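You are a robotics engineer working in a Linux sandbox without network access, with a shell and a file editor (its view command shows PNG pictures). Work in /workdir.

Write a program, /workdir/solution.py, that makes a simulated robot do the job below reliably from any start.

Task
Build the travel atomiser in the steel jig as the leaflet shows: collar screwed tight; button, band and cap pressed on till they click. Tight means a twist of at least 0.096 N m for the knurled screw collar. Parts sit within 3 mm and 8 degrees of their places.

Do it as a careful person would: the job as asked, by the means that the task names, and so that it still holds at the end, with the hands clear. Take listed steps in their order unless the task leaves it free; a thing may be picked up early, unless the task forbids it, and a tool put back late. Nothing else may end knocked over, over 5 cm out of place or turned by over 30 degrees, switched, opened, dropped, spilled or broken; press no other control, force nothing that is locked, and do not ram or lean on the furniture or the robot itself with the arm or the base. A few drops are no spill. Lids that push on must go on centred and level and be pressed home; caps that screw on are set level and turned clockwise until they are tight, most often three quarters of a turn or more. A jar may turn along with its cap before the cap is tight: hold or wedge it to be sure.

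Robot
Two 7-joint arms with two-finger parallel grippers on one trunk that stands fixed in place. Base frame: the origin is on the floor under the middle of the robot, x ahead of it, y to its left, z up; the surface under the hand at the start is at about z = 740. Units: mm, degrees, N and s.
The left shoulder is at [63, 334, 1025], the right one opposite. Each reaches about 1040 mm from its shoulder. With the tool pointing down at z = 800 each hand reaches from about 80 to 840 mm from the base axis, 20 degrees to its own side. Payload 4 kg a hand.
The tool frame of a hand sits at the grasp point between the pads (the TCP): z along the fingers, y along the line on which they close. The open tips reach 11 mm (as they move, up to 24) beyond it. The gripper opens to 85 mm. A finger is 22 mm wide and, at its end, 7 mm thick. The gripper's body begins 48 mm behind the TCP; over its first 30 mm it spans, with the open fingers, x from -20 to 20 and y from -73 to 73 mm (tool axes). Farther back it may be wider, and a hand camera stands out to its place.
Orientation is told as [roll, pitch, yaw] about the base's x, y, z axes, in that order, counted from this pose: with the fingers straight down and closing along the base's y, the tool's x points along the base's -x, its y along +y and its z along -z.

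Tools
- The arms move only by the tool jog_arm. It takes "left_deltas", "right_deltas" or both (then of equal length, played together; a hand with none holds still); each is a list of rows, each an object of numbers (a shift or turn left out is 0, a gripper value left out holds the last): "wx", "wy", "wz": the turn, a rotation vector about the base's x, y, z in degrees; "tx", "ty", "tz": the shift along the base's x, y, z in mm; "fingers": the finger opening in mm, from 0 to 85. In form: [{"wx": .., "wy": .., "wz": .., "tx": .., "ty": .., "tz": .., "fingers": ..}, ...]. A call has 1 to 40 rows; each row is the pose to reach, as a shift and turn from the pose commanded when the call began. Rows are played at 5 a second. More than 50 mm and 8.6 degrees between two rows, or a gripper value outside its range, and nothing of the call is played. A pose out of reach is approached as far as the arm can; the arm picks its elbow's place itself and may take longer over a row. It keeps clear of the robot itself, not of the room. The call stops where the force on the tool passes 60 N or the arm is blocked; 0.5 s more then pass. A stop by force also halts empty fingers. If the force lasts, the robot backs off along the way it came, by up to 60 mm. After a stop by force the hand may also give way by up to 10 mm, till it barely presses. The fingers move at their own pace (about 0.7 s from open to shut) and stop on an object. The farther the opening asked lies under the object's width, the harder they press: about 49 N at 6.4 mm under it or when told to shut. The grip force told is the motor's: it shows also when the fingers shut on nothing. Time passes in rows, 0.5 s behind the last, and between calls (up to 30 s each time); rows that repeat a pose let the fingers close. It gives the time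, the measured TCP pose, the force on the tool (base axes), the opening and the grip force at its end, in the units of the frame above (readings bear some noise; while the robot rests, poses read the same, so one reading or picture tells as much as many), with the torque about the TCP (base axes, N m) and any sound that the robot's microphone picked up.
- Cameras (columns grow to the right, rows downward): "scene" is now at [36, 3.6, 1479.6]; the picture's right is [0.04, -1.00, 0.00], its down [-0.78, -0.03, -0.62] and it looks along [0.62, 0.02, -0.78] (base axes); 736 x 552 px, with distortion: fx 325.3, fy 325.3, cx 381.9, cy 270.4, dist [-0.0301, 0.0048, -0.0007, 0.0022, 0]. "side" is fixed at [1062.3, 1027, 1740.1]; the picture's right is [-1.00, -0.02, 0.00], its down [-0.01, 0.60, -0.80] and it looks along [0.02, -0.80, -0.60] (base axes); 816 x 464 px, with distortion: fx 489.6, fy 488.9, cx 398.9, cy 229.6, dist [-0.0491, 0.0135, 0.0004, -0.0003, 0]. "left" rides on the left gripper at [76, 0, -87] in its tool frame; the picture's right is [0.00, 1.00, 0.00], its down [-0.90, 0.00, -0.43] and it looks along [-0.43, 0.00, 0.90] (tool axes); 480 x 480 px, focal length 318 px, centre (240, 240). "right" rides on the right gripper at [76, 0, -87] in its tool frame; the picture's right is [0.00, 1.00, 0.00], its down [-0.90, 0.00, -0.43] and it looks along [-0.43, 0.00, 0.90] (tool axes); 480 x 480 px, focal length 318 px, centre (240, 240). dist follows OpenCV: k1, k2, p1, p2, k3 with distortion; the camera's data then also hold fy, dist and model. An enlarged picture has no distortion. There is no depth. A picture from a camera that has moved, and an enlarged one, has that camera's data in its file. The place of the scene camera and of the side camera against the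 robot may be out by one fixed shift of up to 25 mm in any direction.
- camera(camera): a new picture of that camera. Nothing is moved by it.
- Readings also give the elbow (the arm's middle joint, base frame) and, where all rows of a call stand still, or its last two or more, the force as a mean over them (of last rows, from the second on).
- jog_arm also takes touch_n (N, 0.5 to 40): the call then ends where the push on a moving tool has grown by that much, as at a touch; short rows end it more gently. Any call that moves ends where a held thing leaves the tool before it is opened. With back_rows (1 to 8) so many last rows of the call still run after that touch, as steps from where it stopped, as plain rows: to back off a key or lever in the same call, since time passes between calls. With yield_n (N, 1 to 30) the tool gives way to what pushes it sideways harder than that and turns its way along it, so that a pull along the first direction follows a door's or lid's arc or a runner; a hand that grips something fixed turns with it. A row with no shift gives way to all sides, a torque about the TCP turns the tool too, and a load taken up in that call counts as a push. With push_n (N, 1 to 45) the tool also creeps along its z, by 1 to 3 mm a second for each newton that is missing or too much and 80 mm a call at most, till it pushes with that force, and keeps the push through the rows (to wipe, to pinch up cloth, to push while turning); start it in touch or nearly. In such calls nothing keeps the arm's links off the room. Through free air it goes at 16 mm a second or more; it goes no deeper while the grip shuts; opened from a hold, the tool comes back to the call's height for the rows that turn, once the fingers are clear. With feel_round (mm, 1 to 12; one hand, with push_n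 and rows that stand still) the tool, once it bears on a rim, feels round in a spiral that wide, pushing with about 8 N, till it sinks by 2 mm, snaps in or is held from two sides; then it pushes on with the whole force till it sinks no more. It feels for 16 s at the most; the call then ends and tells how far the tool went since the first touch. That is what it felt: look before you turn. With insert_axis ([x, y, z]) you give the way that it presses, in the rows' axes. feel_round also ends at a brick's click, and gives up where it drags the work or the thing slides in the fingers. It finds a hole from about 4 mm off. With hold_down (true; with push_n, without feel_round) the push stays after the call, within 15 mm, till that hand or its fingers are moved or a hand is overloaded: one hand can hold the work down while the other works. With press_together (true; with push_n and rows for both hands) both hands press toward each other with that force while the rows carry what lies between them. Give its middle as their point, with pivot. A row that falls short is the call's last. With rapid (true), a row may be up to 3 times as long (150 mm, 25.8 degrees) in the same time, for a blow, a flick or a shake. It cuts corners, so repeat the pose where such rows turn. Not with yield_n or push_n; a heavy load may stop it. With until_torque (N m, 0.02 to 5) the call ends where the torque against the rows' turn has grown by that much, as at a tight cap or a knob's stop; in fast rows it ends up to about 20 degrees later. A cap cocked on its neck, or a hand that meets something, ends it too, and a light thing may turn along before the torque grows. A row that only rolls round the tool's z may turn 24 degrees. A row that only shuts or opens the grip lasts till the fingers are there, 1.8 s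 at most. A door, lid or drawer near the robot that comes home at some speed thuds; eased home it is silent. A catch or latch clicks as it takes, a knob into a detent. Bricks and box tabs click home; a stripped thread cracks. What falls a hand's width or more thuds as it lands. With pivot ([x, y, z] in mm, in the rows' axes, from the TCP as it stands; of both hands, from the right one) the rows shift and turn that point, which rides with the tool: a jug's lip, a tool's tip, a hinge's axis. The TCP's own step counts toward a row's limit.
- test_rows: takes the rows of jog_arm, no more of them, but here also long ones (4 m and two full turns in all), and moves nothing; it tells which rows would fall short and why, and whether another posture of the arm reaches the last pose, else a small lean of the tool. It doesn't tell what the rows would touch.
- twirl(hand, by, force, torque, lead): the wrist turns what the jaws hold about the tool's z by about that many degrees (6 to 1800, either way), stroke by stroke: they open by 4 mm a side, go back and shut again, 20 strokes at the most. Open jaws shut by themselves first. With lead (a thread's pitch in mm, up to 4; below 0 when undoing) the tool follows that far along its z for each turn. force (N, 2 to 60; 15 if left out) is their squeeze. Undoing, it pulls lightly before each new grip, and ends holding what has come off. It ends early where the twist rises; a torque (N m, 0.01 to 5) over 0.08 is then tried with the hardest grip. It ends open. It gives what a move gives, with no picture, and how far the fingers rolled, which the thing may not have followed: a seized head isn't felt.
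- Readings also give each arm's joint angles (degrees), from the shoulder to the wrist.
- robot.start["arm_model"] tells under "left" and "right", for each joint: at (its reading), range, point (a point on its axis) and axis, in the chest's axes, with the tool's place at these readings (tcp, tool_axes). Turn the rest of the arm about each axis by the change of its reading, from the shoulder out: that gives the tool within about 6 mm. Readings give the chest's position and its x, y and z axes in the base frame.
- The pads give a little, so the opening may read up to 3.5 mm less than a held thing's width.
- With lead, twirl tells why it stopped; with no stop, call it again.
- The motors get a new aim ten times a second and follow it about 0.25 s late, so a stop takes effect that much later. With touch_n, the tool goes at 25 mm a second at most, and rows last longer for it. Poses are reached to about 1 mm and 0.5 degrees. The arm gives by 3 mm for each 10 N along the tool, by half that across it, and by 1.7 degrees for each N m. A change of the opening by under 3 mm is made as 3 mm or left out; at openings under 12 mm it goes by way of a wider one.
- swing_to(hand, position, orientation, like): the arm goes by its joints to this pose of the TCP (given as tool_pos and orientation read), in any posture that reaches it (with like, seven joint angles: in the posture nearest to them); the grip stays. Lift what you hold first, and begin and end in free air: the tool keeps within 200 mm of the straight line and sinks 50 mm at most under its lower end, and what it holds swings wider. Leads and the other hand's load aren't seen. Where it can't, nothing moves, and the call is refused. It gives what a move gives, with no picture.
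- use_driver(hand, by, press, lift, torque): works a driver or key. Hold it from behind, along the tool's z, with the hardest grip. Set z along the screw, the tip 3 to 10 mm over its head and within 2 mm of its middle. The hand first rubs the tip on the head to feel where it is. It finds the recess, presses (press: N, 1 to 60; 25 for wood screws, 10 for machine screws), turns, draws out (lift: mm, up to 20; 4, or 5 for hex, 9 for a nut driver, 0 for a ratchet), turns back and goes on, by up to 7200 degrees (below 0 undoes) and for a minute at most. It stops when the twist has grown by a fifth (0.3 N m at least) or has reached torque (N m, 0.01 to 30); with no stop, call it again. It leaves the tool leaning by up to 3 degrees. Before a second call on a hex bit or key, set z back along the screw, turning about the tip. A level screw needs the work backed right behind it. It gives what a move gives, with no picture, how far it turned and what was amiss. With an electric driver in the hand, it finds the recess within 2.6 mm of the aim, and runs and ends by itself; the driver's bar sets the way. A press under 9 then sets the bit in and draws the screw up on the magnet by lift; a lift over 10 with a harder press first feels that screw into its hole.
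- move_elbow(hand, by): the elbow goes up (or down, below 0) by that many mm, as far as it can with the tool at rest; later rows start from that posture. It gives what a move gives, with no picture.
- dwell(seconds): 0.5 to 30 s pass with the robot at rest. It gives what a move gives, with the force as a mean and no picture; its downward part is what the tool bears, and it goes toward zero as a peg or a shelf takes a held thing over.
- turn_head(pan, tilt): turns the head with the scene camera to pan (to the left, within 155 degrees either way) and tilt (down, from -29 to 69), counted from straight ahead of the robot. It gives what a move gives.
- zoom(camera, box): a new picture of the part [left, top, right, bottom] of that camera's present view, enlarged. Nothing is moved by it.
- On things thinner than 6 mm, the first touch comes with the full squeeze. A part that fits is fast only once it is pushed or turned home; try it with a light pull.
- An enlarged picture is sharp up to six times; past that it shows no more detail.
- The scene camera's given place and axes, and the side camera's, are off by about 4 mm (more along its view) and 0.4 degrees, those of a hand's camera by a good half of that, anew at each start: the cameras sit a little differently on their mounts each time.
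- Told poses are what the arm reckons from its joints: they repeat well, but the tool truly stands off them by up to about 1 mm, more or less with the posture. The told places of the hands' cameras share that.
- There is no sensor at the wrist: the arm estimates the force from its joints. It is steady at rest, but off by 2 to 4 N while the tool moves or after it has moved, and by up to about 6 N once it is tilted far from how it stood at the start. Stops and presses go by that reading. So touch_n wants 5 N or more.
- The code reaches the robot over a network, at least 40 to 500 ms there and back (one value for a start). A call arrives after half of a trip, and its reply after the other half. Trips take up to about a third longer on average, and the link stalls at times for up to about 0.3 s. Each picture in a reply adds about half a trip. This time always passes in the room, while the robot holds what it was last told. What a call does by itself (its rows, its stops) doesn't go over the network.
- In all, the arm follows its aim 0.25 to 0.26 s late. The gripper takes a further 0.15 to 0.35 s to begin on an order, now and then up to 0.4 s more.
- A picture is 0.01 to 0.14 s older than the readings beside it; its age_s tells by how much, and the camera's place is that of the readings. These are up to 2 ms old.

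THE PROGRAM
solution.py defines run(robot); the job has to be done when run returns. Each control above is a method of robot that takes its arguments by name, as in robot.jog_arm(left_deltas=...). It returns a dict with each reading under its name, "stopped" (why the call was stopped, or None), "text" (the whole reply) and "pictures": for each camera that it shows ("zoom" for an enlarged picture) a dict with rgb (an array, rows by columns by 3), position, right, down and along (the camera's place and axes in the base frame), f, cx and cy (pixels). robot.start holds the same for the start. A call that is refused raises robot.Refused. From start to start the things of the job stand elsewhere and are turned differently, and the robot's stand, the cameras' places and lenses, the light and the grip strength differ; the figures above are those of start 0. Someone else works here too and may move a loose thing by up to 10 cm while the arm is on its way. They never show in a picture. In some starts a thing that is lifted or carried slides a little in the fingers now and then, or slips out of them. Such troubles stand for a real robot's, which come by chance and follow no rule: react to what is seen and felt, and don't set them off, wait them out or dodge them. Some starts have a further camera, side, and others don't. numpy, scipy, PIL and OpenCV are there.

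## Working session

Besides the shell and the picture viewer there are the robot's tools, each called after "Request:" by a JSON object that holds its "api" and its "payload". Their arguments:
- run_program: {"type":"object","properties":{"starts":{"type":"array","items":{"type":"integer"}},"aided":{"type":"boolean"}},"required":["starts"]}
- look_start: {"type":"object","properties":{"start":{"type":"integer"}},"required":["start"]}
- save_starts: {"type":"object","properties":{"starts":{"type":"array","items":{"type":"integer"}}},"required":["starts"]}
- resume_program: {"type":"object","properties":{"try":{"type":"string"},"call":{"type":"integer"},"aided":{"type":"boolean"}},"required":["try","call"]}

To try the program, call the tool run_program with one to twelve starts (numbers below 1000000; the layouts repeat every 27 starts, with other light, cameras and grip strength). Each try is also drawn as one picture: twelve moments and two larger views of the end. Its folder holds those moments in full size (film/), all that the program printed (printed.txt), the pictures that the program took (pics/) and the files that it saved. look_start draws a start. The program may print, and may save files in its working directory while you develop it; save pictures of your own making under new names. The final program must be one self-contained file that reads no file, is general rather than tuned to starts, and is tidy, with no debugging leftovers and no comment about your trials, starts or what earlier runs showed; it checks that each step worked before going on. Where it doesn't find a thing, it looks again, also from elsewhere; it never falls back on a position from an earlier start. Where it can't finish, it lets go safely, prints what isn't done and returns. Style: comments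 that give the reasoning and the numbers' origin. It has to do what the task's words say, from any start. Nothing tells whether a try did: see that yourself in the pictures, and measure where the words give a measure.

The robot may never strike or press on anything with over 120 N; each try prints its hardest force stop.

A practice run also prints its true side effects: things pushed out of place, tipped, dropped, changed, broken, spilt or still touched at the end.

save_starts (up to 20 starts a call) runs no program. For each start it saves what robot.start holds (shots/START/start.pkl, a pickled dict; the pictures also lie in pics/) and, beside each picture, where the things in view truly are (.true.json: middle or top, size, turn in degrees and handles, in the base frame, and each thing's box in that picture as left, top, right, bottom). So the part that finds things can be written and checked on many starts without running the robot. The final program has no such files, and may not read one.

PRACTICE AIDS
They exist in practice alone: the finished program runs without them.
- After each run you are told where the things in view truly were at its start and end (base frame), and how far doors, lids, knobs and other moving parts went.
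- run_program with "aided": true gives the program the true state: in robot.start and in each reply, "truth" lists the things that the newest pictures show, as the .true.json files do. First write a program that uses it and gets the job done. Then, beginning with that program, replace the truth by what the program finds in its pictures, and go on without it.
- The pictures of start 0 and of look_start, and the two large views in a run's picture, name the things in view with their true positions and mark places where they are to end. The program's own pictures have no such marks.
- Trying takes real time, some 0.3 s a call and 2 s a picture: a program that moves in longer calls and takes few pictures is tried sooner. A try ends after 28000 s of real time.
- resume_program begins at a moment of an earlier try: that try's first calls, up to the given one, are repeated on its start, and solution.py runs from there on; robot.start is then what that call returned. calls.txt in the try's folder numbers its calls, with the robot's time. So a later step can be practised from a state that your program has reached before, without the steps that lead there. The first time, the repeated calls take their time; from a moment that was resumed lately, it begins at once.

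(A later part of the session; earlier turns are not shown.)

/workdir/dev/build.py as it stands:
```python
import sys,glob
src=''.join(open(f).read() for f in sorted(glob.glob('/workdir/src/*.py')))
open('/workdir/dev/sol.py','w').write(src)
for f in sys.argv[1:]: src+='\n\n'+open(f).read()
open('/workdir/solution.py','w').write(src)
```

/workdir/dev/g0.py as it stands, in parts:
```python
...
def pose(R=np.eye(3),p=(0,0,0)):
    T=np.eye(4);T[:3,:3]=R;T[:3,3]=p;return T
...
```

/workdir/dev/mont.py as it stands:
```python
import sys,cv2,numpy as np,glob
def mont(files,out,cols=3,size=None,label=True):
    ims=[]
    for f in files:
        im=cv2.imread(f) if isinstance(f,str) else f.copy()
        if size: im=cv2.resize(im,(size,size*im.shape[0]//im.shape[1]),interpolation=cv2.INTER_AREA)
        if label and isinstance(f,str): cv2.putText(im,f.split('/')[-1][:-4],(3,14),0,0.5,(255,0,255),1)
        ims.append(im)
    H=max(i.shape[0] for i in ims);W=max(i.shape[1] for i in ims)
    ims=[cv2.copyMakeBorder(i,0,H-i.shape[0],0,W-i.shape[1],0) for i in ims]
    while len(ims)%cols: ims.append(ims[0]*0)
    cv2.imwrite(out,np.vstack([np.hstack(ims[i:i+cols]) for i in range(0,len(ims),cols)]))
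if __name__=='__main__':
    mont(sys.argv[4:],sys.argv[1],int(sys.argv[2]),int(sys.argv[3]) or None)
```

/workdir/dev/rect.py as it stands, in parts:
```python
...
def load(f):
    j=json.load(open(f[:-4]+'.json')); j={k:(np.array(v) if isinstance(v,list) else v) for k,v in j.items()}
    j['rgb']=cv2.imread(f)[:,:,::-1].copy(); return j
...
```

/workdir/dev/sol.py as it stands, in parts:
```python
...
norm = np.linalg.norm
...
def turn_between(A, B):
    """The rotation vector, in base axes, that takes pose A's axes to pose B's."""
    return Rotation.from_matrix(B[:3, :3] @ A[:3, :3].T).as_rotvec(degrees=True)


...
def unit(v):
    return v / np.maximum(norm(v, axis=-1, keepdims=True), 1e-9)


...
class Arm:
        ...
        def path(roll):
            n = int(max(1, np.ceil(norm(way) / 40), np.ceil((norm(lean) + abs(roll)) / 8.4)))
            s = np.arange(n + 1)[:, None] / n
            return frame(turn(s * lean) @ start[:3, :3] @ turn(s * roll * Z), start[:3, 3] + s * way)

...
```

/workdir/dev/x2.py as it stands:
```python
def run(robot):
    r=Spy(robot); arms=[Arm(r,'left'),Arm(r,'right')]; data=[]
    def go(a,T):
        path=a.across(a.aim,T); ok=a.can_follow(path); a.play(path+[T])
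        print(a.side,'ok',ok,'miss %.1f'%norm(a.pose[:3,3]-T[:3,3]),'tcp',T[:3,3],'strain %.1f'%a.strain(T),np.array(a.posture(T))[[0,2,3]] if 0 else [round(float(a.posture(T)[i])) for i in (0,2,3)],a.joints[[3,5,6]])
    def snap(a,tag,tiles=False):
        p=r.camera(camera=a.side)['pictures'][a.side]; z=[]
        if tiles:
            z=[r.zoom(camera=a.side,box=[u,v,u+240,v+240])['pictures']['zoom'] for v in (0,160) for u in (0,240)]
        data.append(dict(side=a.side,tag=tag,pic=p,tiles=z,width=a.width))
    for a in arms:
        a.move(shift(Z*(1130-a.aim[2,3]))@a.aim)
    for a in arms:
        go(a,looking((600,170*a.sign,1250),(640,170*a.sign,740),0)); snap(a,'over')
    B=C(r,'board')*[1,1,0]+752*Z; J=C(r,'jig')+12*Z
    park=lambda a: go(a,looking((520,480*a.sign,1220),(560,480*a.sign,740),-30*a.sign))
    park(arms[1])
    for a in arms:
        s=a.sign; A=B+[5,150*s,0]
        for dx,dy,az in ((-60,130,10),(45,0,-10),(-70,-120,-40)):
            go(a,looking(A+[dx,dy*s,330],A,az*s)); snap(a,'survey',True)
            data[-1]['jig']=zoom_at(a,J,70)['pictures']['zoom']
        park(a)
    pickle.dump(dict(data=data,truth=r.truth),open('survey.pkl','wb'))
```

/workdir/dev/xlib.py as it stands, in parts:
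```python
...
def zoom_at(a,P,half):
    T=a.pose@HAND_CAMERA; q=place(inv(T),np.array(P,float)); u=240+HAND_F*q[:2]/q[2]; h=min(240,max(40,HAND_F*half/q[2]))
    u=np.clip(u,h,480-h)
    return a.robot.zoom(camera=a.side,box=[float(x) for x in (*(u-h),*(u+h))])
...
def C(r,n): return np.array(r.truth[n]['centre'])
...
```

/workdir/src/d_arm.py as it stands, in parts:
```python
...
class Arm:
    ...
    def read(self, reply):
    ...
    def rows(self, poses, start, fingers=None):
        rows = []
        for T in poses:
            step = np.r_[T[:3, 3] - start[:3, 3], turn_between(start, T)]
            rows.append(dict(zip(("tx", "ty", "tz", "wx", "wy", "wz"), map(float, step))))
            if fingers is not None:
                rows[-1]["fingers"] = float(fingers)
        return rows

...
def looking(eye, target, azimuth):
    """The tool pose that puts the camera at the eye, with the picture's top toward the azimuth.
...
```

Request:
{"api": "run_program", "payload": {"starts": [0,7], "aided": true}}

```text
start 0: the program ran to its end; ended at 39 s after 62 calls; force stops 0; side effects: none; picture: runs/022_start0/film.png
truly, at the start (base frame, mm): square atomiser case middle [573.0, -62.0, 783.0], turned 63.0 degrees; square refill vial middle [569.0, 190.0, 792.0], turned -162.0 degrees; neck seal middle [715.0, -10.0, 764.0], turned 90.0 degrees; atomiser pump middle [610.0, 260.0, 795.0], turned 90.0 degrees; leather case sleeve middle [522.0, 126.0, 763.0], turned -138.0 degrees; knurled screw collar middle [683.0, 331.0, 749.0], turned -153.0 degrees; spray button middle [627.0, 326.0, 747.0], turned 152.0 degrees; copper trim band middle [604.0, -226.0, 744.0], turned -87.0 degrees; tall atomiser cap middle [569.0, 269.0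, 769.0], turned 53.0 degrees; atomiser leaflet middle [387.0, 105.0, 873.0], turned 92.0 degrees; atomiser parts board middle [655.0, 90.0, 777.0], turned 90.0 degrees; steel atomiser jig middle [685.0, 90.0, 764.0], turned 90.0 degrees
truly, at the end (base frame, mm): square atomiser case middle [573.0, -62.0, 783.0], turned 63.0 degrees; square refill vial middle [569.0, 190.0, 792.0], turned -162.0 degrees; neck seal middle [715.0, -10.0, 764.0], turned 90.0 degrees; atomiser pump middle [610.0, 260.0, 795.0], turned 90.0 degrees; leather case sleeve middle [522.0, 126.0, 763.0], turned -138.0 degrees; knurled screw collar middle [683.0, 331.0, 749.0], turned -153.0 degrees; spray button middle [627.0, 326.0, 747.0], turned 152.0 degrees; copper trim band middle [604.0, -226.0, 744.0], turned -87.0 degrees; tall atomiser cap middle [569.0, 269.0, 769.0], turned 53.0 degrees
left ok True miss 0.2 tcp [ 558.2  170.  1142.3] strain 0.0 [589, 75, -35] [ 74.9  72.  -15.7]
right ok True miss 0.9 tcp [ 558.2 -170.  1142.3] strain 0.0 [589, 75, 35] [ 74.7  71.8 -20.8]
right ok True miss 0.9 tcp [ 485.5 -505.1 1112.7] strain 0.0 [547, 71, -54] [85.7 74.6 71.6]
left ok True miss 0.2 tcp [568.7 321.8 981.8] strain 0.0 [447, 33, 0] [107.5  42.2  29.5]
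left ok True miss 0.6 tcp [642.1 248.8 985.5] strain 0.0 [608, 69, -8] [70.  69.1 12.5]
left ok True miss 0.9 tcp [571.3 186.  989.1] strain 0.0 [498, 56, -14] [96.7 44.8 11.6]
left ok True miss 0.8 tcp [ 485.5  505.1 1112.7] strain 0.0 [547, 71, 54] [85.8 76.2 74.2]
right ok True miss 0.7 tcp [ 568.7 -141.8  981.8] strain 0.3 [450, 27, 44] [106.5  29.9  -4.7]
right ok True miss 1.0 tcp [642.1 -68.8 985.5] strain 0.0 [653, 76, 24] [55.3 75.2 -8.5]
right ok True miss 0.8 tcp [571.3  -6.  989.1] strain 0.0 [591, 69, 22] [74.5 60.  -3.2]
right ok True miss 0.8 tcp [ 485.5 -505.1 1112.7] strain 0.0 [547, 71, -54] [85.9 76.3 75.1]

start 7: the program ran to its end; ended at 61 s after 62 calls; force stops 0; side effects: none; picture: runs/022_start7/film.png
truly, at the start (base frame, mm): square atomiser case middle [514.0, 57.0, 769.0], turned -91.0 degrees; square refill vial middle [501.0, 99.0, 775.0], turned -91.0 degrees; neck seal middle [715.0, -60.0, 764.0], turned 90.0 degrees; atomiser pump middle [610.0, 210.0, 795.0], turned 90.0 degrees; leather case sleeve middle [519.0, -28.0, 758.0], turned 102.0 degrees; knurled screw collar middle [603.0, 279.0, 749.0], turned 101.0 degrees; spray button middle [680.0, 110.0, 759.0], turned -28.0 degrees; copper trim band middle [571.0, -229.0, 744.0], turned -66.0 degrees; tall atomiser cap middle [657.0, -56.0, 769.0], turned -23.0 degrees; atomiser leaflet middle [398.0, 46.0, 873.0], turned 90.0 degrees; steel atomiser jig middle [685.0, 40.0, 764.0], turned 90.0 degrees; atomiser parts board middle [655.0, 40.0, 777.0], turned 90.0 degrees
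truly, at the end (base frame, mm): square atomiser case middle [514.0, 57.0, 769.0], turned -91.0 degrees; square refill vial middle [501.0, 99.0, 775.0], turned -91.0 degrees; neck seal middle [715.0, -60.0, 764.0], turned 90.0 degrees; atomiser pump middle [610.0, 210.0, 795.0], turned 90.0 degrees; leather case sleeve middle [519.0, -28.0, 758.0], turned 102.0 degrees; knurled screw collar middle [603.0, 279.0, 749.0], turned 101.0 degrees; spray button middle [680.0, 110.0, 759.0], turned -28.0 degrees; copper trim band middle [571.0, -229.0, 744.0], turned -66.0 degrees; tall atomiser cap middle [657.0, -56.0, 769.0], turned -23.0 degrees
left ok False miss 0.5 tcp [ 558.2  170.  1142.3] strain 0.0 [589, 75, -35] [ 74.3  72.2 -23.3]
right ok False miss 0.3 tcp [ 558.2 -170.  1142.3] strain 0.0 [589, 75, 35] [ 74.2  72.3 -24.8]
right ok True miss 1.1 tcp [ 485.5 -505.1 1112.7] strain 0.0 [547, 71, -54] [84.9 74.2 68.7]
left ok True miss 0.3 tcp [568.7 271.8 981.8] strain 0.1 [441, 30, -11] [108.1  34.6  14. ]
left ok True miss 0.3 tcp [642.1 198.8 985.5] strain 0.0 [615, 70, -13] [67.4 68.7 -0.4]
left ok True miss 0.3 tcp [571.3 136.  989.1] strain 0.0 [519, 59, -17] [91.5 50.4 -1.8]
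left ok True miss 0.2 tcp [ 485.5  505.1 1112.7] strain 0.0 [547, 71, 54] [85.3 74.7 70.4]
right ok True miss 0.9 tcp [ 568.7 -191.8  981.8] strain 0.3 [442, 27, 31] [107.6  30.3  -1.4]
right ok True miss 0.5 tcp [ 642.1 -118.8  985.5] strain 0.0 [636, 73, 20] [61.5 71.3 -8.1]
right ok True miss 0.6 tcp [571.3 -56.  989.1] strain 0.0 [561, 65, 21] [81.7 56.9 -6.7]
right ok True miss 1.0 tcp [ 485.5 -505.1 1112.7] strain 0.0 [547, 71, -54] [85.7 74.7 71.6]
```

```bash
cd /workdir && cat runs/022_start7/calls.txt | head -8; python - <<'EOF'
import pickle,sys
sys.path.insert(0,'dev')
from sol import *
from mont import mont
for s in (0,7,1,2,3):
    st=pickle.load(open(f'shots/{s}/start.pkl','rb')); print(s,st['left_joint angles'],st['right_joint angles'])
print(st['arm_model']['left']['range'])
D=pickle.load(open('runs/022_start7/survey.pkl','rb'))['data']
mont([d['pic']['rgb'][:,:,::-1] for d in D],'tmp/a.png',4,None)
EOF
```

```text
1 1.1 s jog_arm
2 2.5 s jog_arm
3 2.9 s test_rows
4 8.7 s jog_arm
5 9.1 s camera
6 9.6 s test_rows
7 15.4 s jog_arm
8 15.7 s camera
0 [37.6, 29.0, 63.8, 86.3, -26.1, 80.9, -152.6] [14.4, 21.1, -24.5, 73.9, 8.6, 86.9, 142.0]
7 [1.3, 12.9, -26.1, 88.9, 5.8, 79.5, 152.1] [-4.3, 31.2, -41.6, 76.3, 20.4, 80.1, 143.5]
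1 [-8.2, 27.7, -39.8, 80.5, 17.7, 78.1, 148.0] [-18.0, 31.4, -54.4, 83.9, 25.7, 77.9, 142.1]
2 [-5.2, 22.7, -28.8, 81.9, 11.0, 78.1, 156.0] [-39.3, 18.6, -76.0, 88.1, 18.0, 87.3, 143.1]
3 [11.3, 35.7, -29.7, 68.2, 17.2, 80.3, 140.7] [39.5, 25.8, 72.0, 89.0, -24.7, 83.2, -146.1]
[[-175.0, 175.0], [-126.0, 126.0], [-175.0, 175.0], [2.0, 145.0], [-175.0, 175.0], [-117.0, 117.0], [-175.0, 175.0]]
```

View /workdir/tmp/a.png

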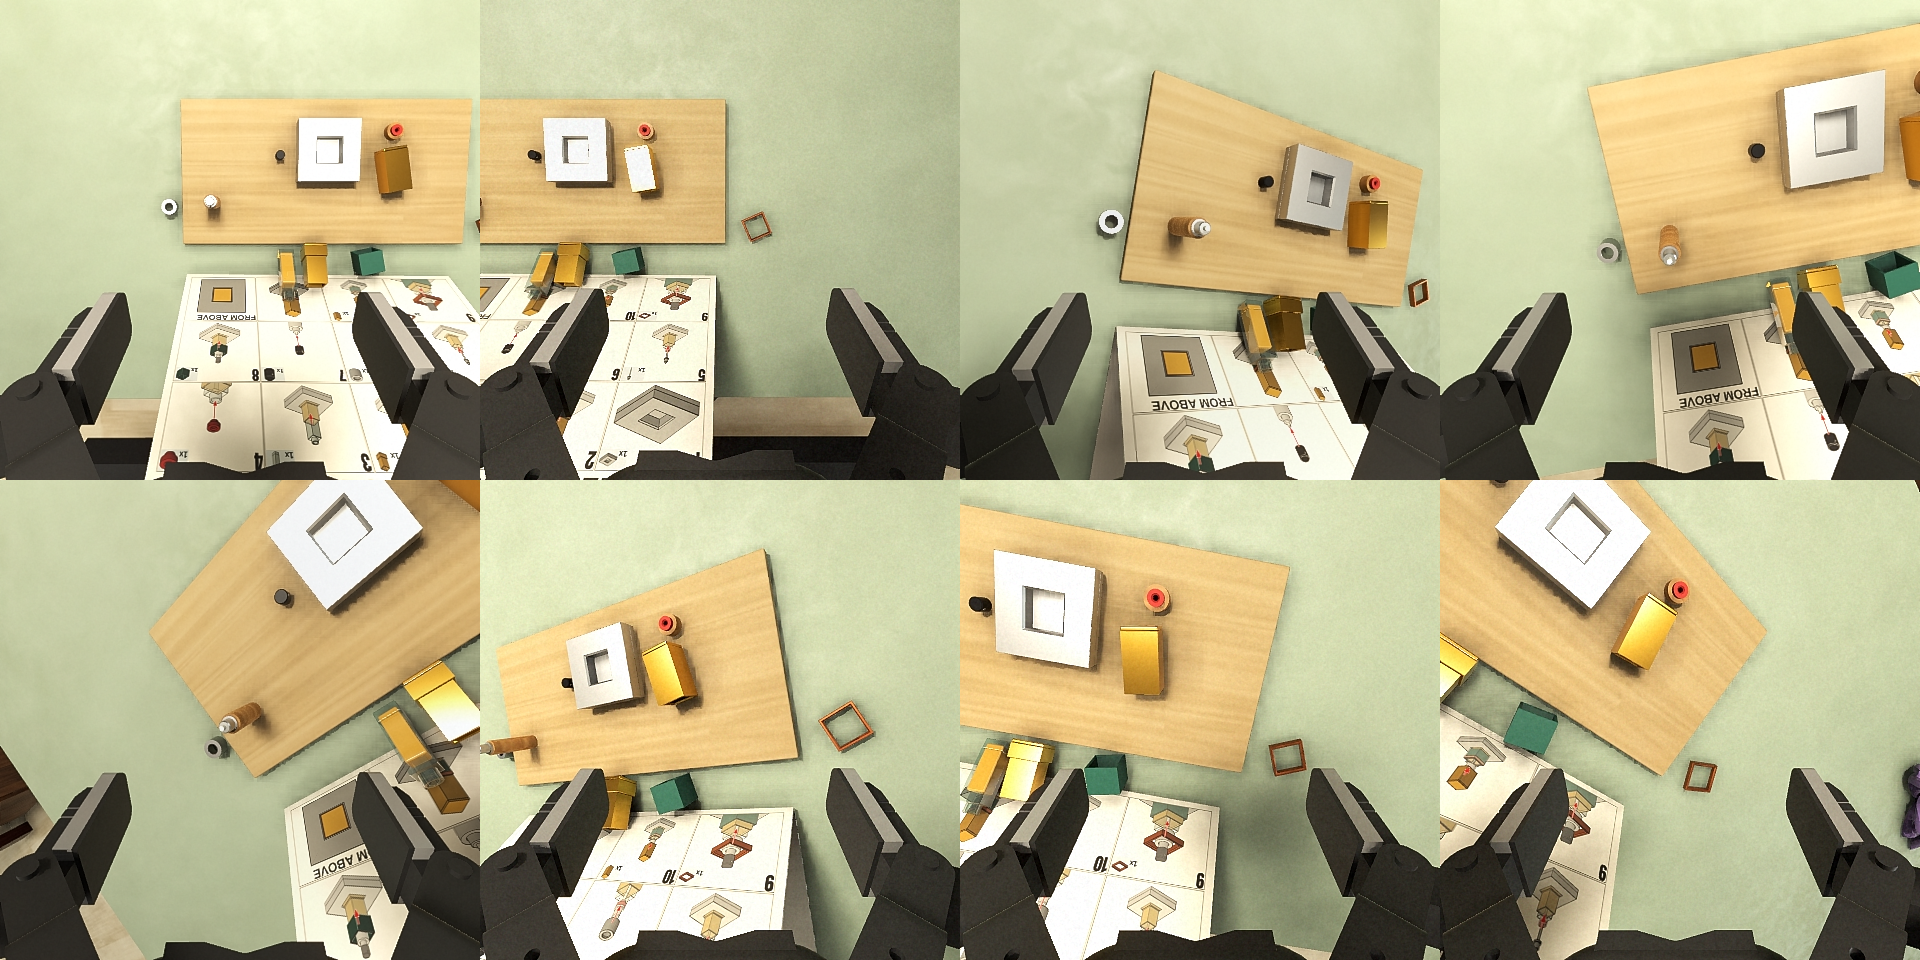

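```bash
cd /workdir && python - <<'EOF'
s=open('src/d_arm.py').read()
s=s.replace('''        rows = []
        for T in poses:
            step = np.r_[T[:3, 3] - start[:3, 3], turn_between(start, T)]
''','''        rows, last = [], np.zeros(3)
        for T in poses:
            twist = turn_between(start, T)
            last = min(twist, twist - 360 * unit(twist), key=lambda v: norm(v - last))  # may pass a half turn
            step = np.r_[T[:3, 3] - start[:3, 3], last]
''')
open('src/d_arm.py','w').write(s)
s=open('dev/x2.py').read()
s=s.replace("A=B+[5,150*s,0]","A=B+[-35*np.sign(J[0]-B[0]),150*s,0]")
s=s.replace("for dx,dy,az in ((-60,130,10),(45,0,-10),(-70,-120,-40)):","for dx,dy,az,back in ((-30,130,-90,0),(85,0,0,30),(-20,-120,-30,20)):")
s=s.replace("looking(A+[dx,dy*s,330],A,az*s)","looking(A+[dx,dy*s,340],A-back*X,az*s)")
s=s.replace("snap(a,'over')","snap(a,'over'); data[-1]['jig']=zoom_at(a,C(r,'jig')+12*Z,70)['pictures']['zoom']")
s=s.replace("        print(a.side,'ok'","        if not ok or norm(a.pose[:3,3]-T[:3,3])>2: print(a.side,'ok'")
open('dev/x2.py','w').write(s)
EOF
python dev/build.py dev/xlib.py dev/x2.py
```

```text
(no output)
```

Request:
{"api": "run_program", "payload": {"starts": [0,1,2,3,7,8,11,12,15,17,18,24], "aided": true}}

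```text
start 0: the program ran to its end; ended at 45 s after 64 calls; force stops 0; side effects: none; picture: runs/023_start0/film.png
truly, at the start (base frame, mm): square atomiser case middle [573.0, -62.0, 783.0], turned 63.0 degrees; square refill vial middle [569.0, 190.0, 792.0], turned -162.0 degrees; neck seal middle [715.0, -10.0, 764.0], turned 90.0 degrees; atomiser pump middle [610.0, 260.0, 795.0], turned 90.0 degrees; leather case sleeve middle [522.0, 126.0, 763.0], turned -138.0 degrees; knurled screw collar middle [683.0, 331.0, 749.0], turned -153.0 degrees; spray button middle [627.0, 326.0, 747.0], turned 152.0 degrees; copper trim band middle [604.0, -226.0, 744.0], turned -87.0 degrees; tall atomiser cap middle [569.0, 269.0, 769.0], turned 53.0 degrees; atomiser leaflet middle [387.0, 105.0, 873.0], turned 92.0 degrees; atomiser parts board middle [655.0, 90.0, 777.0], turned 90.0 degrees; steel atomiser jig middle [685.0, 90.0, 764.0], turned 90.0 degrees
truly, at the end (base frame, mm): square atomiser case middle [573.0, -62.0, 783.0], turned 63.0 degrees; square refill vial middle [569.0, 190.0, 792.0], turned -162.0 degrees; neck seal middle [715.0, -10.0, 764.0], turned 90.0 degrees; atomiser pump middle [610.0, 260.0, 795.0], turned 90.0 degrees; leather case sleeve middle [522.0, 126.0, 763.0], turned -138.0 degrees; knurled screw collar middle [683.0, 331.0, 749.0], turned -153.0 degrees; spray button middle [627.0, 326.0, 747.0], turned 152.0 degrees; copper trim band middle [604.0, -226.0, 744.0], turned -87.0 degrees; tall atomiser cap middle [569.0, 269.0, 769.0], turned 53.0 degrees

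start 1: the program ran to its end; ended at 48 s after 64 calls; force stops 0; side effects: none; picture: runs/023_start1/film.png
truly, at the start (base frame, mm): square atomiser case middle [663.0, -111.0, 783.0], turned 1.0 degrees; square refill vial middle [564.0, -46.0, 792.0], turned -71.0 degrees; neck seal middle [715.0, -110.0, 764.0], turned 90.0 degrees; atomiser pump middle [610.0, 160.0, 795.0], turned 90.0 degrees; leather case sleeve middle [522.0, -146.0, 763.0], turned 141.0 degrees; knurled screw collar middle [677.0, 246.0, 749.0], turned 5.0 degrees; spray button middle [689.0, 197.0, 759.0], turned 108.0 degrees; copper trim band middle [715.0, -180.0, 756.0], turned 90.0 degrees; tall atomiser cap middle [663.0, 75.0, 769.0], turned -1.0 degrees; atomiser leaflet middle [382.0, 32.0, 873.0], turned 89.0 degrees; atomiser parts board middle [655.0, -10.0, 777.0], turned 90.0 degrees; steel atomiser jig middle [685.0, -10.0, 764.0], turned 90.0 degrees
truly, at the end (base frame, mm): square atomiser case middle [663.0, -111.0, 783.0], turned 1.0 degrees; square refill vial middle [564.0, -46.0, 792.0], turned -71.0 degrees; neck seal middle [715.0, -110.0, 764.0], turned 90.0 degrees; atomiser pump middle [610.0, 160.0, 795.0], turned 90.0 degrees; leather case sleeve middle [522.0, -146.0, 763.0], turned 141.0 degrees; knurled screw collar middle [677.0, 246.0, 749.0], turned 5.0 degrees; spray button middle [689.0, 197.0, 759.0], turned 108.0 degrees; copper trim band middle [715.0, -180.0, 756.0], turned 90.0 degrees; tall atomiser cap middle [663.0, 75.0, 769.0], turned -1.0 degrees

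start 2: the program ran to its end; ended at 45 s after 64 calls; force stops 0; side effects: none; picture: runs/023_start2/film.png
truly, at the start (base frame, mm): square atomiser case middle [578.0, -170.0, 783.0], turned -3.0 degrees; square refill vial middle [552.0, 108.0, 792.0], turned -120.0 degrees; neck seal middle [715.0, -110.0, 764.0], turned 90.0 degrees; atomiser pump middle [610.0, 160.0, 795.0], turned 90.0 degrees; leather case sleeve middle [521.0, -99.0, 762.0], turned -115.0 degrees; knurled screw collar middle [650.0, 235.0, 751.0], turned -38.0 degrees; spray button middle [572.0, 223.0, 747.0], turned -172.0 degrees; copper trim band middle [635.0, -273.0, 744.0], turned -41.0 degrees; tall atomiser cap middle [628.0, 84.0, 769.0], turned 2.0 degrees; atomiser leaflet middle [390.0, -10.0, 873.0], turned 90.0 degrees; atomiser parts board middle [655.0, -10.0, 777.0], turned 90.0 degrees; steel atomiser jig middle [685.0, -10.0, 764.0], turned 90.0 degrees
truly, at the end (base frame, mm): square atomiser case middle [578.0, -170.0, 783.0], turned -3.0 degrees; square refill vial middle [552.0, 108.0, 792.0], turned -120.0 degrees; neck seal middle [715.0, -110.0, 764.0], turned 90.0 degrees; atomiser pump middle [610.0, 160.0, 795.0], turned 90.0 degrees; leather case sleeve middle [521.0, -99.0, 762.0], turned -115.0 degrees; knurled screw collar middle [650.0, 235.0, 751.0], turned -38.0 degrees; spray button middle [572.0, 223.0, 747.0], turned -172.0 degrees; copper trim band middle [635.0, -273.0, 744.0], turned -41.0 degrees; tall atomiser cap middle [628.0, 84.0, 769.0], turned 2.0 degrees

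start 3: the program ran to its end; ended at 65 s after 64 calls; force stops 0; side effects: none; picture: runs/023_start3/film.png
truly, at the start (base frame, mm): square atomiser case middle [520.0, -237.0, 771.0], turned -7.0 degrees; square refill vial middle [528.0, -306.0, 780.0], turned -96.0 degrees; neck seal middle [715.0, -210.0, 764.0], turned 90.0 degrees; atomiser pump middle [610.0, 60.0, 795.0], turned 90.0 degrees; leather case sleeve middle [562.0, 32.0, 768.0], turned 2.0 degrees; knurled screw collar middle [573.0, 130.0, 749.0], turned -12.0 degrees; spray button middle [676.0, -247.0, 759.0], turned 92.0 degrees; copper trim band middle [619.0, -394.0, 744.0], turned -152.0 degrees; tall atomiser cap middle [596.0, -215.0, 769.0], turned 6.0 degrees; atomiser leaflet middle [386.0, -110.0, 873.0], turned 91.0 degrees; atomiser parts board middle [655.0, -110.0, 777.0], turned 90.0 degrees; steel atomiser jig middle [685.0, -110.0, 764.0], turned 90.0 degrees
truly, at the end (base frame, mm): square atomiser case middle [520.0, -237.0, 771.0], turned -7.0 degrees; square refill vial middle [528.0, -306.0, 780.0], turned -96.0 degrees; atomiser pump middle [610.0, 60.0, 795.0], turned 90.0 degrees; leather case sleeve middle [562.0, 32.0, 768.0], turned 2.0 degrees; knurled screw collar middle [573.0, 130.0, 749.0], turned -12.0 degrees; spray button middle [676.0, -247.0, 759.0], turned 92.0 degrees; copper trim band middle [619.0, -394.0, 744.0], turned -152.0 degrees; tall atomiser cap middle [596.0, -215.0, 769.0], turned 6.0 degrees

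start 7: the program ran to its end; ended at 69 s after 64 calls; force stops 0; side effects: none; picture: runs/023_start7/film.png
truly, at the start (base frame, mm): square atomiser case middle [514.0, 57.0, 769.0], turned -91.0 degrees; square refill vial middle [501.0, 99.0, 775.0], turned -91.0 degrees; neck seal middle [715.0, -60.0, 764.0], turned 90.0 degrees; atomiser pump middle [610.0, 210.0, 795.0], turned 90.0 degrees; leather case sleeve middle [519.0, -28.0, 758.0], turned 102.0 degrees; knurled screw collar middle [603.0, 279.0, 749.0], turned 101.0 degrees; spray button middle [680.0, 110.0, 759.0], turned -28.0 degrees; copper trim band middle [571.0, -229.0, 744.0], turned -66.0 degrees; tall atomiser cap middle [657.0, -56.0, 769.0], turned -23.0 degrees; atomiser leaflet middle [398.0, 46.0, 873.0], turned 90.0 degrees; steel atomiser jig middle [685.0, 40.0, 764.0], turned 90.0 degrees; atomiser parts board middle [655.0, 40.0, 777.0], turned 90.0 degrees
truly, at the end (base frame, mm): square atomiser case middle [514.0, 57.0, 769.0], turned -91.0 degrees; square refill vial middle [501.0, 99.0, 775.0], turned -91.0 degrees; neck seal middle [715.0, -60.0, 764.0], turned 90.0 degrees; atomiser pump middle [610.0, 210.0, 795.0], turned 90.0 degrees; leather case sleeve middle [519.0, -28.0, 758.0], turned 102.0 degrees; knurled screw collar middle [603.0, 279.0, 749.0], turned 101.0 degrees; spray button middle [680.0, 110.0, 759.0], turned -28.0 degrees; copper trim band middle [571.0, -229.0, 744.0], turned -66.0 degrees; tall atomiser cap middle [657.0, -56.0, 769.0], turned -23.0 degrees

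start 8: the program ran to its end; ended at 59 s after 64 calls; force stops 0; side effects: none; picture: runs/023_start8/film.png
truly, at the start (base frame, mm): square atomiser case middle [689.0, 126.0, 783.0], turned 113.0 degrees; square refill vial middle [728.0, 67.0, 792.0], turned 31.0 degrees; neck seal middle [585.0, 110.0, 764.0], turned -90.0 degrees; atomiser pump middle [690.0, -160.0, 795.0], turned -90.0 degrees; leather case sleeve middle [742.0, 183.0, 768.0], turned -90.0 degrees; knurled screw collar middle [633.0, -248.0, 749.0], turned -144.0 degrees; spray button middle [624.0, -178.0, 759.0], turned 15.0 degrees; copper trim band middle [614.0, -77.0, 756.0], turned 40.0 degrees; tall atomiser cap middle [786.0, -148.0, 763.0], turned -12.0 degrees; steel atomiser jig middle [615.0, 10.0, 764.0], turned -90.0 degrees; atomiser parts board middle [645.0, 10.0, 777.0], turned -90.0 degrees
truly, at the end (base frame, mm): square atomiser case middle [689.0, 126.0, 783.0], turned 113.0 degrees; square refill vial middle [728.0, 67.0, 792.0], turned 31.0 degrees; neck seal middle [585.0, 110.0, 764.0], turned -90.0 degrees; atomiser pump middle [690.0, -160.0, 795.0], turned -90.0 degrees; leather case sleeve middle [742.0, 183.0, 768.0], turned -90.0 degrees; knurled screw collar middle [633.0, -248.0, 749.0], turned -144.0 degrees; spray button middle [624.0, -178.0, 759.0], turned 15.0 degrees; copper trim band middle [614.0, -77.0, 756.0], turned 40.0 degrees; tall atomiser cap middle [786.0, -148.0, 763.0], turned -12.0 degrees; purple t-shirt middle [495.0, 762.0, 766.0], its own corners (two of the hem, then the upper outer ends) [[440.0, 739.0, 746.0], [466.0, 786.0, 742.0], [504.0, 728.0, 741.0], [494.0, 908.0, 747.0]], the middle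 of its top edge [535.0, 800.0, 742.0], 20% lying open

start 11: the program ran to its end; ended at 60 s after 64 calls; force stops 0; side effects: none; picture: runs/023_start11/film.png
truly, at the start (base frame, mm): square atomiser case middle [555.0, -89.0, 756.0], turned -133.0 degrees; square refill vial middle [657.0, 88.0, 792.0], turned 0.0 degrees; neck seal middle [765.0, -10.0, 764.0], turned 90.0 degrees; atomiser pump middle [660.0, 260.0, 795.0], turned 90.0 degrees; leather case sleeve middle [630.0, -112.0, 768.0], turned 95.0 degrees; knurled screw collar middle [604.0, 342.0, 749.0], turned 113.0 degrees; spray button middle [644.0, 319.0, 747.0], turned 75.0 degrees; copper trim band middle [737.0, -146.0, 752.0], turned -149.0 degrees; tall atomiser cap middle [597.0, 51.0, 769.0], turned 180.0 degrees; atomiser leaflet middle [426.0, 61.0, 873.0], turned 89.0 degrees; atomiser parts board middle [705.0, 90.0, 777.0], turned 90.0 degrees; steel atomiser jig middle [735.0, 90.0, 764.0], turned 90.0 degrees
truly, at the end (base frame, mm): square atomiser case middle [555.0, -89.0, 756.0], turned -133.0 degrees; square refill vial middle [657.0, 88.0, 792.0], turned 0.0 degrees; neck seal middle [765.0, -10.0, 764.0], turned 90.0 degrees; atomiser pump middle [660.0, 260.0, 795.0], turned 90.0 degrees; leather case sleeve middle [630.0, -112.0, 768.0], turned 95.0 degrees; knurled screw collar middle [604.0, 342.0, 749.0], turned 113.0 degrees; spray button middle [644.0, 319.0, 747.0], turned 75.0 degrees; copper trim band middle [737.0, -146.0, 752.0], turned -149.0 degrees; tall atomiser cap middle [597.0, 51.0, 769.0], turned 180.0 degrees
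      > ['right hand out of reach, approached as far as the arm can: row 16 (row 16: joint 4 at its end (1 is at the shoulder); short by 9.0']
right ok False miss 9.6 tcp [ 674.2  -60.  1009.4] strain inf [747, 115, 24] [  2.6 113.9 -16.8]

start 12: the program ran to its end; ended at 64 s after 64 calls; force stops 0; side effects: none; picture: runs/023_start12/film.png
truly, at the start (base frame, mm): square atomiser case middle [704.0, -180.0, 783.0], turned 11.0 degrees; square refill vial middle [556.0, 138.0, 763.0], turned -174.0 degrees; neck seal middle [765.0, -160.0, 764.0], turned 90.0 degrees; atomiser pump middle [660.0, 110.0, 795.0], turned 90.0 degrees; leather case sleeve middle [634.0, -31.0, 768.0], turned -139.0 degrees; knurled screw collar middle [716.0, -256.0, 761.0], turned 126.0 degrees; spray button middle [659.0, 176.0, 747.0], turned -49.0 degrees; copper trim band middle [625.0, -294.0, 752.0], turned 130.0 degrees; tall atomiser cap middle [610.0, -219.0, 769.0], turned -19.0 degrees; atomiser leaflet middle [437.0, -34.0, 873.0], turned 92.0 degrees; atomiser parts board middle [705.0, -60.0, 777.0], turned 90.0 degrees; steel atomiser jig middle [735.0, -60.0, 764.0], turned 90.0 degrees
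truly, at the end (base frame, mm): square atomiser case middle [704.0, -180.0, 783.0], turned 11.0 degrees; square refill vial middle [556.0, 138.0, 763.0], turned -174.0 degrees; atomiser pump middle [660.0, 110.0, 795.0], turned 90.0 degrees; leather case sleeve middle [634.0, -31.0, 768.0], turned -139.0 degrees; knurled screw collar middle [716.0, -256.0, 761.0], turned 126.0 degrees; spray button middle [659.0, 176.0, 747.0], turned -49.0 degrees; copper trim band middle [625.0, -294.0, 752.0], turned 130.0 degrees; tall atomiser cap middle [610.0, -219.0, 769.0], turned -19.0 degrees

start 15: the program ran to its end; ended at 47 s after 64 calls; force stops 0; side effects: none; picture: runs/023_start15/film.png
truly, at the start (base frame, mm): square atomiser case middle [633.0, -102.0, 783.0], turned -73.0 degrees; square refill vial middle [662.0, -9.0, 792.0], turned 47.0 degrees; neck seal middle [765.0, -10.0, 764.0], turned 90.0 degrees; atomiser pump middle [660.0, 260.0, 795.0], turned 90.0 degrees; leather case sleeve middle [615.0, 258.0, 768.0], turned 102.0 degrees; knurled screw collar middle [655.0, 355.0, 749.0], turned -98.0 degrees; spray button middle [634.0, 343.0, 747.0], turned -121.0 degrees; copper trim band middle [695.0, -148.0, 751.0], turned 18.0 degrees; tall atomiser cap middle [607.0, 45.0, 769.0], turned -178.0 degrees; atomiser leaflet middle [452.0, 47.0, 873.0], turned 88.0 degrees
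truly, at the end (base frame, mm): square atomiser case middle [633.0, -102.0, 783.0], turned -73.0 degrees; square refill vial middle [662.0, -9.0, 792.0], turned 47.0 degrees; neck seal middle [765.0, -10.0, 764.0], turned 90.0 degrees; atomiser pump middle [660.0, 260.0, 795.0], turned 90.0 degrees; leather case sleeve middle [615.0, 258.0, 768.0], turned 102.0 degrees; knurled screw collar middle [655.0, 355.0, 749.0], turned -98.0 degrees; spray button middle [634.0, 343.0, 747.0], turned -121.0 degrees; copper trim band middle [695.0, -148.0, 751.0], turned 18.0 degrees; tall atomiser cap middle [607.0, 45.0, 769.0], turned -178.0 degrees
      > ['right hand out of reach, approached as far as the arm can: row 16 (row 16: joint 4 at its end (1 is at the shoulder); short by 9.0']
right ok False miss 8.5 tcp [ 674.2  -60.  1009.4] strain inf [747, 115, 24] [  2.4 114.2 -17. ]

start 17: the program crashed; ended at 9 s after 5 calls; force stops 0; side effects: none; picture: runs/023_start17/film.png
truly, at the start (base frame, mm): square atomiser case middle [596.0, -208.0, 783.0], turned -146.0 degrees; square refill vial middle [616.0, 95.0, 792.0], turned -22.0 degrees; neck seal middle [765.0, -210.0, 764.0], turned 90.0 degrees; atomiser pump middle [660.0, 60.0, 795.0], turned 90.0 degrees; leather case sleeve middle [600.0, -309.0, 768.0], turned -138.0 degrees; knurled screw collar middle [702.0, 125.0, 754.0], turned 2.0 degrees; spray button middle [750.0, 101.0, 759.0], turned 103.0 degrees; copper trim band middle [683.0, -348.0, 751.0], turned -19.0 degrees; tall atomiser cap middle [586.0, -63.0, 767.0], turned -180.0 degrees; atomiser leaflet middle [443.0, -138.0, 873.0], turned 93.0 degrees; atomiser parts board middle [705.0, -110.0, 777.0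], turned 90.0 degrees
truly, at the end (base frame, mm): square atomiser case middle [596.0, -208.0, 783.0], turned -146.0 degrees; square refill vial middle [616.0, 95.0, 792.0], turned -22.0 degrees; neck seal middle [765.0, -210.0, 764.0], turned 90.0 degrees; atomiser pump middle [660.0, 60.0, 795.0], turned 90.0 degrees; leather case sleeve middle [600.0, -309.0, 768.0], turned -138.0 degrees; knurled screw collar middle [702.0, 125.0, 754.0], turned 2.0 degrees; spray button middle [750.0, 101.0, 759.0], turned 103.0 degrees; copper trim band middle [683.0, -348.0, 751.0], turned -19.0 degrees; tall atomiser cap middle [586.0, -63.0, 767.0], turned -180.0 degrees; atomiser leaflet middle [443.0, -138.0, 873.0], turned 93.0 degrees
Traceback (most recent call last):
  File "solution.py", line 604, in run
    go(a,looking((600,170*a.sign,1250),(640,170*a.sign,740),0)); snap(a,'over'); data[-1]['jig']=zoom_at(a,C(r,'jig')+12*Z,70)['pictures']['zoom']
                                                                                                           ~^^^^^^^^^
  File "solution.py", line 578, in C
    def C(r,n): return np.array(r.truth[n]['centre'])
                                ~~~~~~~^^^
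KeyError: 'jig'

start 18: the program ran to its end; ended at 53 s after 64 calls; force stops 0; side effects: none; picture: runs/023_start18/film.png
truly, at the start (base frame, mm): square atomiser case middle [785.0, 208.0, 775.0], turned -149.0 degrees; square refill vial middle [661.0, -118.0, 792.0], turned 73.0 degrees; neck seal middle [585.0, 110.0, 764.0], turned -90.0 degrees; atomiser pump middle [690.0, -160.0, 795.0], turned -90.0 degrees; leather case sleeve middle [718.0, 95.0, 768.0], turned -19.0 degrees; knurled screw collar middle [627.0, -177.0, 761.0], turned -35.0 degrees; spray button middle [653.0, -220.0, 747.0], turned 161.0 degrees; copper trim band middle [628.0, 106.0, 756.0], turned -103.0 degrees; tall atomiser cap middle [768.0, -177.0, 765.0], turned 0.0 degrees; steel atomiser jig middle [615.0, 10.0, 764.0], turned -90.0 degrees; atomiser parts board middle [645.0, 10.0, 777.0], turned -90.0 degrees
truly, at the end (base frame, mm): square atomiser case middle [785.0, 208.0, 775.0], turned -149.0 degrees; square refill vial middle [661.0, -118.0, 792.0], turned 73.0 degrees; neck seal middle [585.0, 110.0, 764.0], turned -90.0 degrees; atomiser pump middle [690.0, -160.0, 795.0], turned -90.0 degrees; leather case sleeve middle [718.0, 95.0, 768.0], turned -19.0 degrees; knurled screw collar middle [627.0, -177.0, 761.0], turned -35.0 degrees; spray button middle [653.0, -220.0, 747.0], turned 161.0 degrees; copper trim band middle [628.0, 106.0, 756.0], turned -103.0 degrees; tall atomiser cap middle [768.0, -177.0, 765.0], turned 0.0 degrees; purple t-shirt middle [495.0, 762.0, 766.0], its own corners (two of the hem, then the upper outer ends) [[440.0, 739.0, 746.0], [466.0, 786.0, 742.0], [504.0, 728.0, 741.0], [494.0,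 908.0, 747.0]], the middle of its top edge [535.0, 800.0, 742.0], 20% lying open

start 24: the program ran to its end; ended at 45 s after 64 calls; force stops 0; side effects: none; picture: runs/023_start24/film.png
truly, at the start (base frame, mm): square atomiser case middle [694.0, 229.0, 783.0], turned -111.0 degrees; square refill vial middle [795.0, 111.0, 762.0], turned 96.0 degrees; neck seal middle [585.0, 110.0, 764.0], turned -90.0 degrees; atomiser pump middle [690.0, -160.0, 795.0], turned -90.0 degrees; leather case sleeve middle [754.0, -80.0, 768.0], turned -169.0 degrees; knurled screw collar middle [630.0, 91.0, 761.0], turned 100.0 degrees; spray button middle [692.0, -220.0, 747.0], turned -52.0 degrees; copper trim band middle [608.0, 209.0, 756.0], turned 149.0 degrees; tall atomiser cap middle [716.0, 50.0, 769.0], turned -165.0 degrees; steel atomiser jig middle [615.0, 10.0, 764.0], turned -90.0 degrees; atomiser parts board middle [645.0, 10.0, 777.0], turned -90.0 degrees
truly, at the end (base frame, mm): square atomiser case middle [694.0, 229.0, 783.0], turned -111.0 degrees; square refill vial middle [795.0, 111.0, 762.0], turned 96.0 degrees; neck seal middle [585.0, 110.0, 764.0], turned -90.0 degrees; atomiser pump middle [690.0, -160.0, 795.0], turned -90.0 degrees; leather case sleeve middle [754.0, -80.0, 768.0], turned -169.0 degrees; knurled screw collar middle [630.0, 91.0, 761.0], turned 100.0 degrees; spray button middle [692.0, -220.0, 747.0], turned -52.0 degrees; copper trim band middle [608.0, 209.0, 756.0], turned 149.0 degrees; tall atomiser cap middle [716.0, 50.0, 769.0], turned -165.0 degrees; purple t-shirt middle [495.0, 762.0, 766.0], its own corners (two of the hem, then the upper outer ends) [[440.0, 739.0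, 746.0], [466.0, 786.0, 742.0], [504.0, 728.0, 741.0], [494.0, 908.0, 747.0]], the middle of its top edge [535.0, 800.0, 742.0], 20% lying open
      > ['left hand out of reach, approached as far as the arm can: row 15 (row 15: joint 1 at its end (1 is at the shoulder); short by 8.0 ']
left ok False miss 16.8 tcp [ 684.2  160.  1009.4] strain 2.0 [726, 107, -18] [ 32.7 108.4 -21.1]
      > ['left hand out of reach, approached as far as the arm can: row 4 (row 4: joint 1 at its end (1 is at the shoulder); short by 4.0 mm']
left ok False miss 37.8 tcp [ 616.    97.2 1001.8] strain 0.0 [628, 78, -14] [ 58.  101.1 -29.2]
```

```bash
cd /workdir && python - <<'EOF'
import pickle,numpy as np
for s in range(30):
    st=pickle.load(open(f'shots/{s}/start.pkl','rb'))
    for h in('left','right'):
        j=st[h+'_joint angles']
        if abs(j[0])>45 or j[2]>0 or j[2]<-80 or j[1]<0: print(s,h,j,st[h+'_elbow'])
EOF
python - <<'EOF'
import pickle,sys
sys.path.insert(0,'/workdir/dev')
from mont import mont
ims=[]
for s in (0,24,12):
    D=pickle.load(open(f'/workdir/runs/023_start{s}/survey.pkl','rb'))['data']
    ims+=[d['pic']['rgb'][:,:,::-1] for d in D[2:]]
mont(ims,'/workdir/tmp/a.png',6,320)
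EOF
```

```text
0 left [37.6, 29.0, 63.8, 86.3, -26.1, 80.9, -152.6] [231.2, 209.0, 1390.1]
3 right [39.5, 25.8, 72.0, 89.0, -24.7, 83.2, -146.1] [212.0, -218.0, 1401.1]
6 right [29.2, 22.7, 55.9, 85.9, -18.9, 81.3, -152.6] [210.1, -255.0, 1411.0]
9 left [-47.1, 4.8, 2.5, 90.7, -0.2, 84.5, -130.4] [79.7, 359.9, 1444.1]
10 left [-39.6, 27.2, -87.1, 89.8, 27.2, 88.9, 132.2] [196.0, 458.0, 1402.1]
12 right [-39.0, 36.7, -81.5, 88.5, 36.4, 86.1, 136.5] [244.9, -494.0, 1365.8]
17 right [120.2, -38.4, 77.5, 92.5, 37.7, 95.8, 138.4] [198.1, -546.0, 1358.0]
23 right [-40.2, 33.3, -80.5, 85.2, 32.9, 88.7, 140.6] [225.9, -484.1, 1379.9]
24 left [138.4, -44.6, 81.0, 85.7, 44.6, 99.4, 128.2] [284.9, 514.9, 1329.0]
26 right [-44.8, 37.6, -86.6, 91.2, 37.6, 86.9, 136.7] [231.0, -515.0, 1361.9]
```

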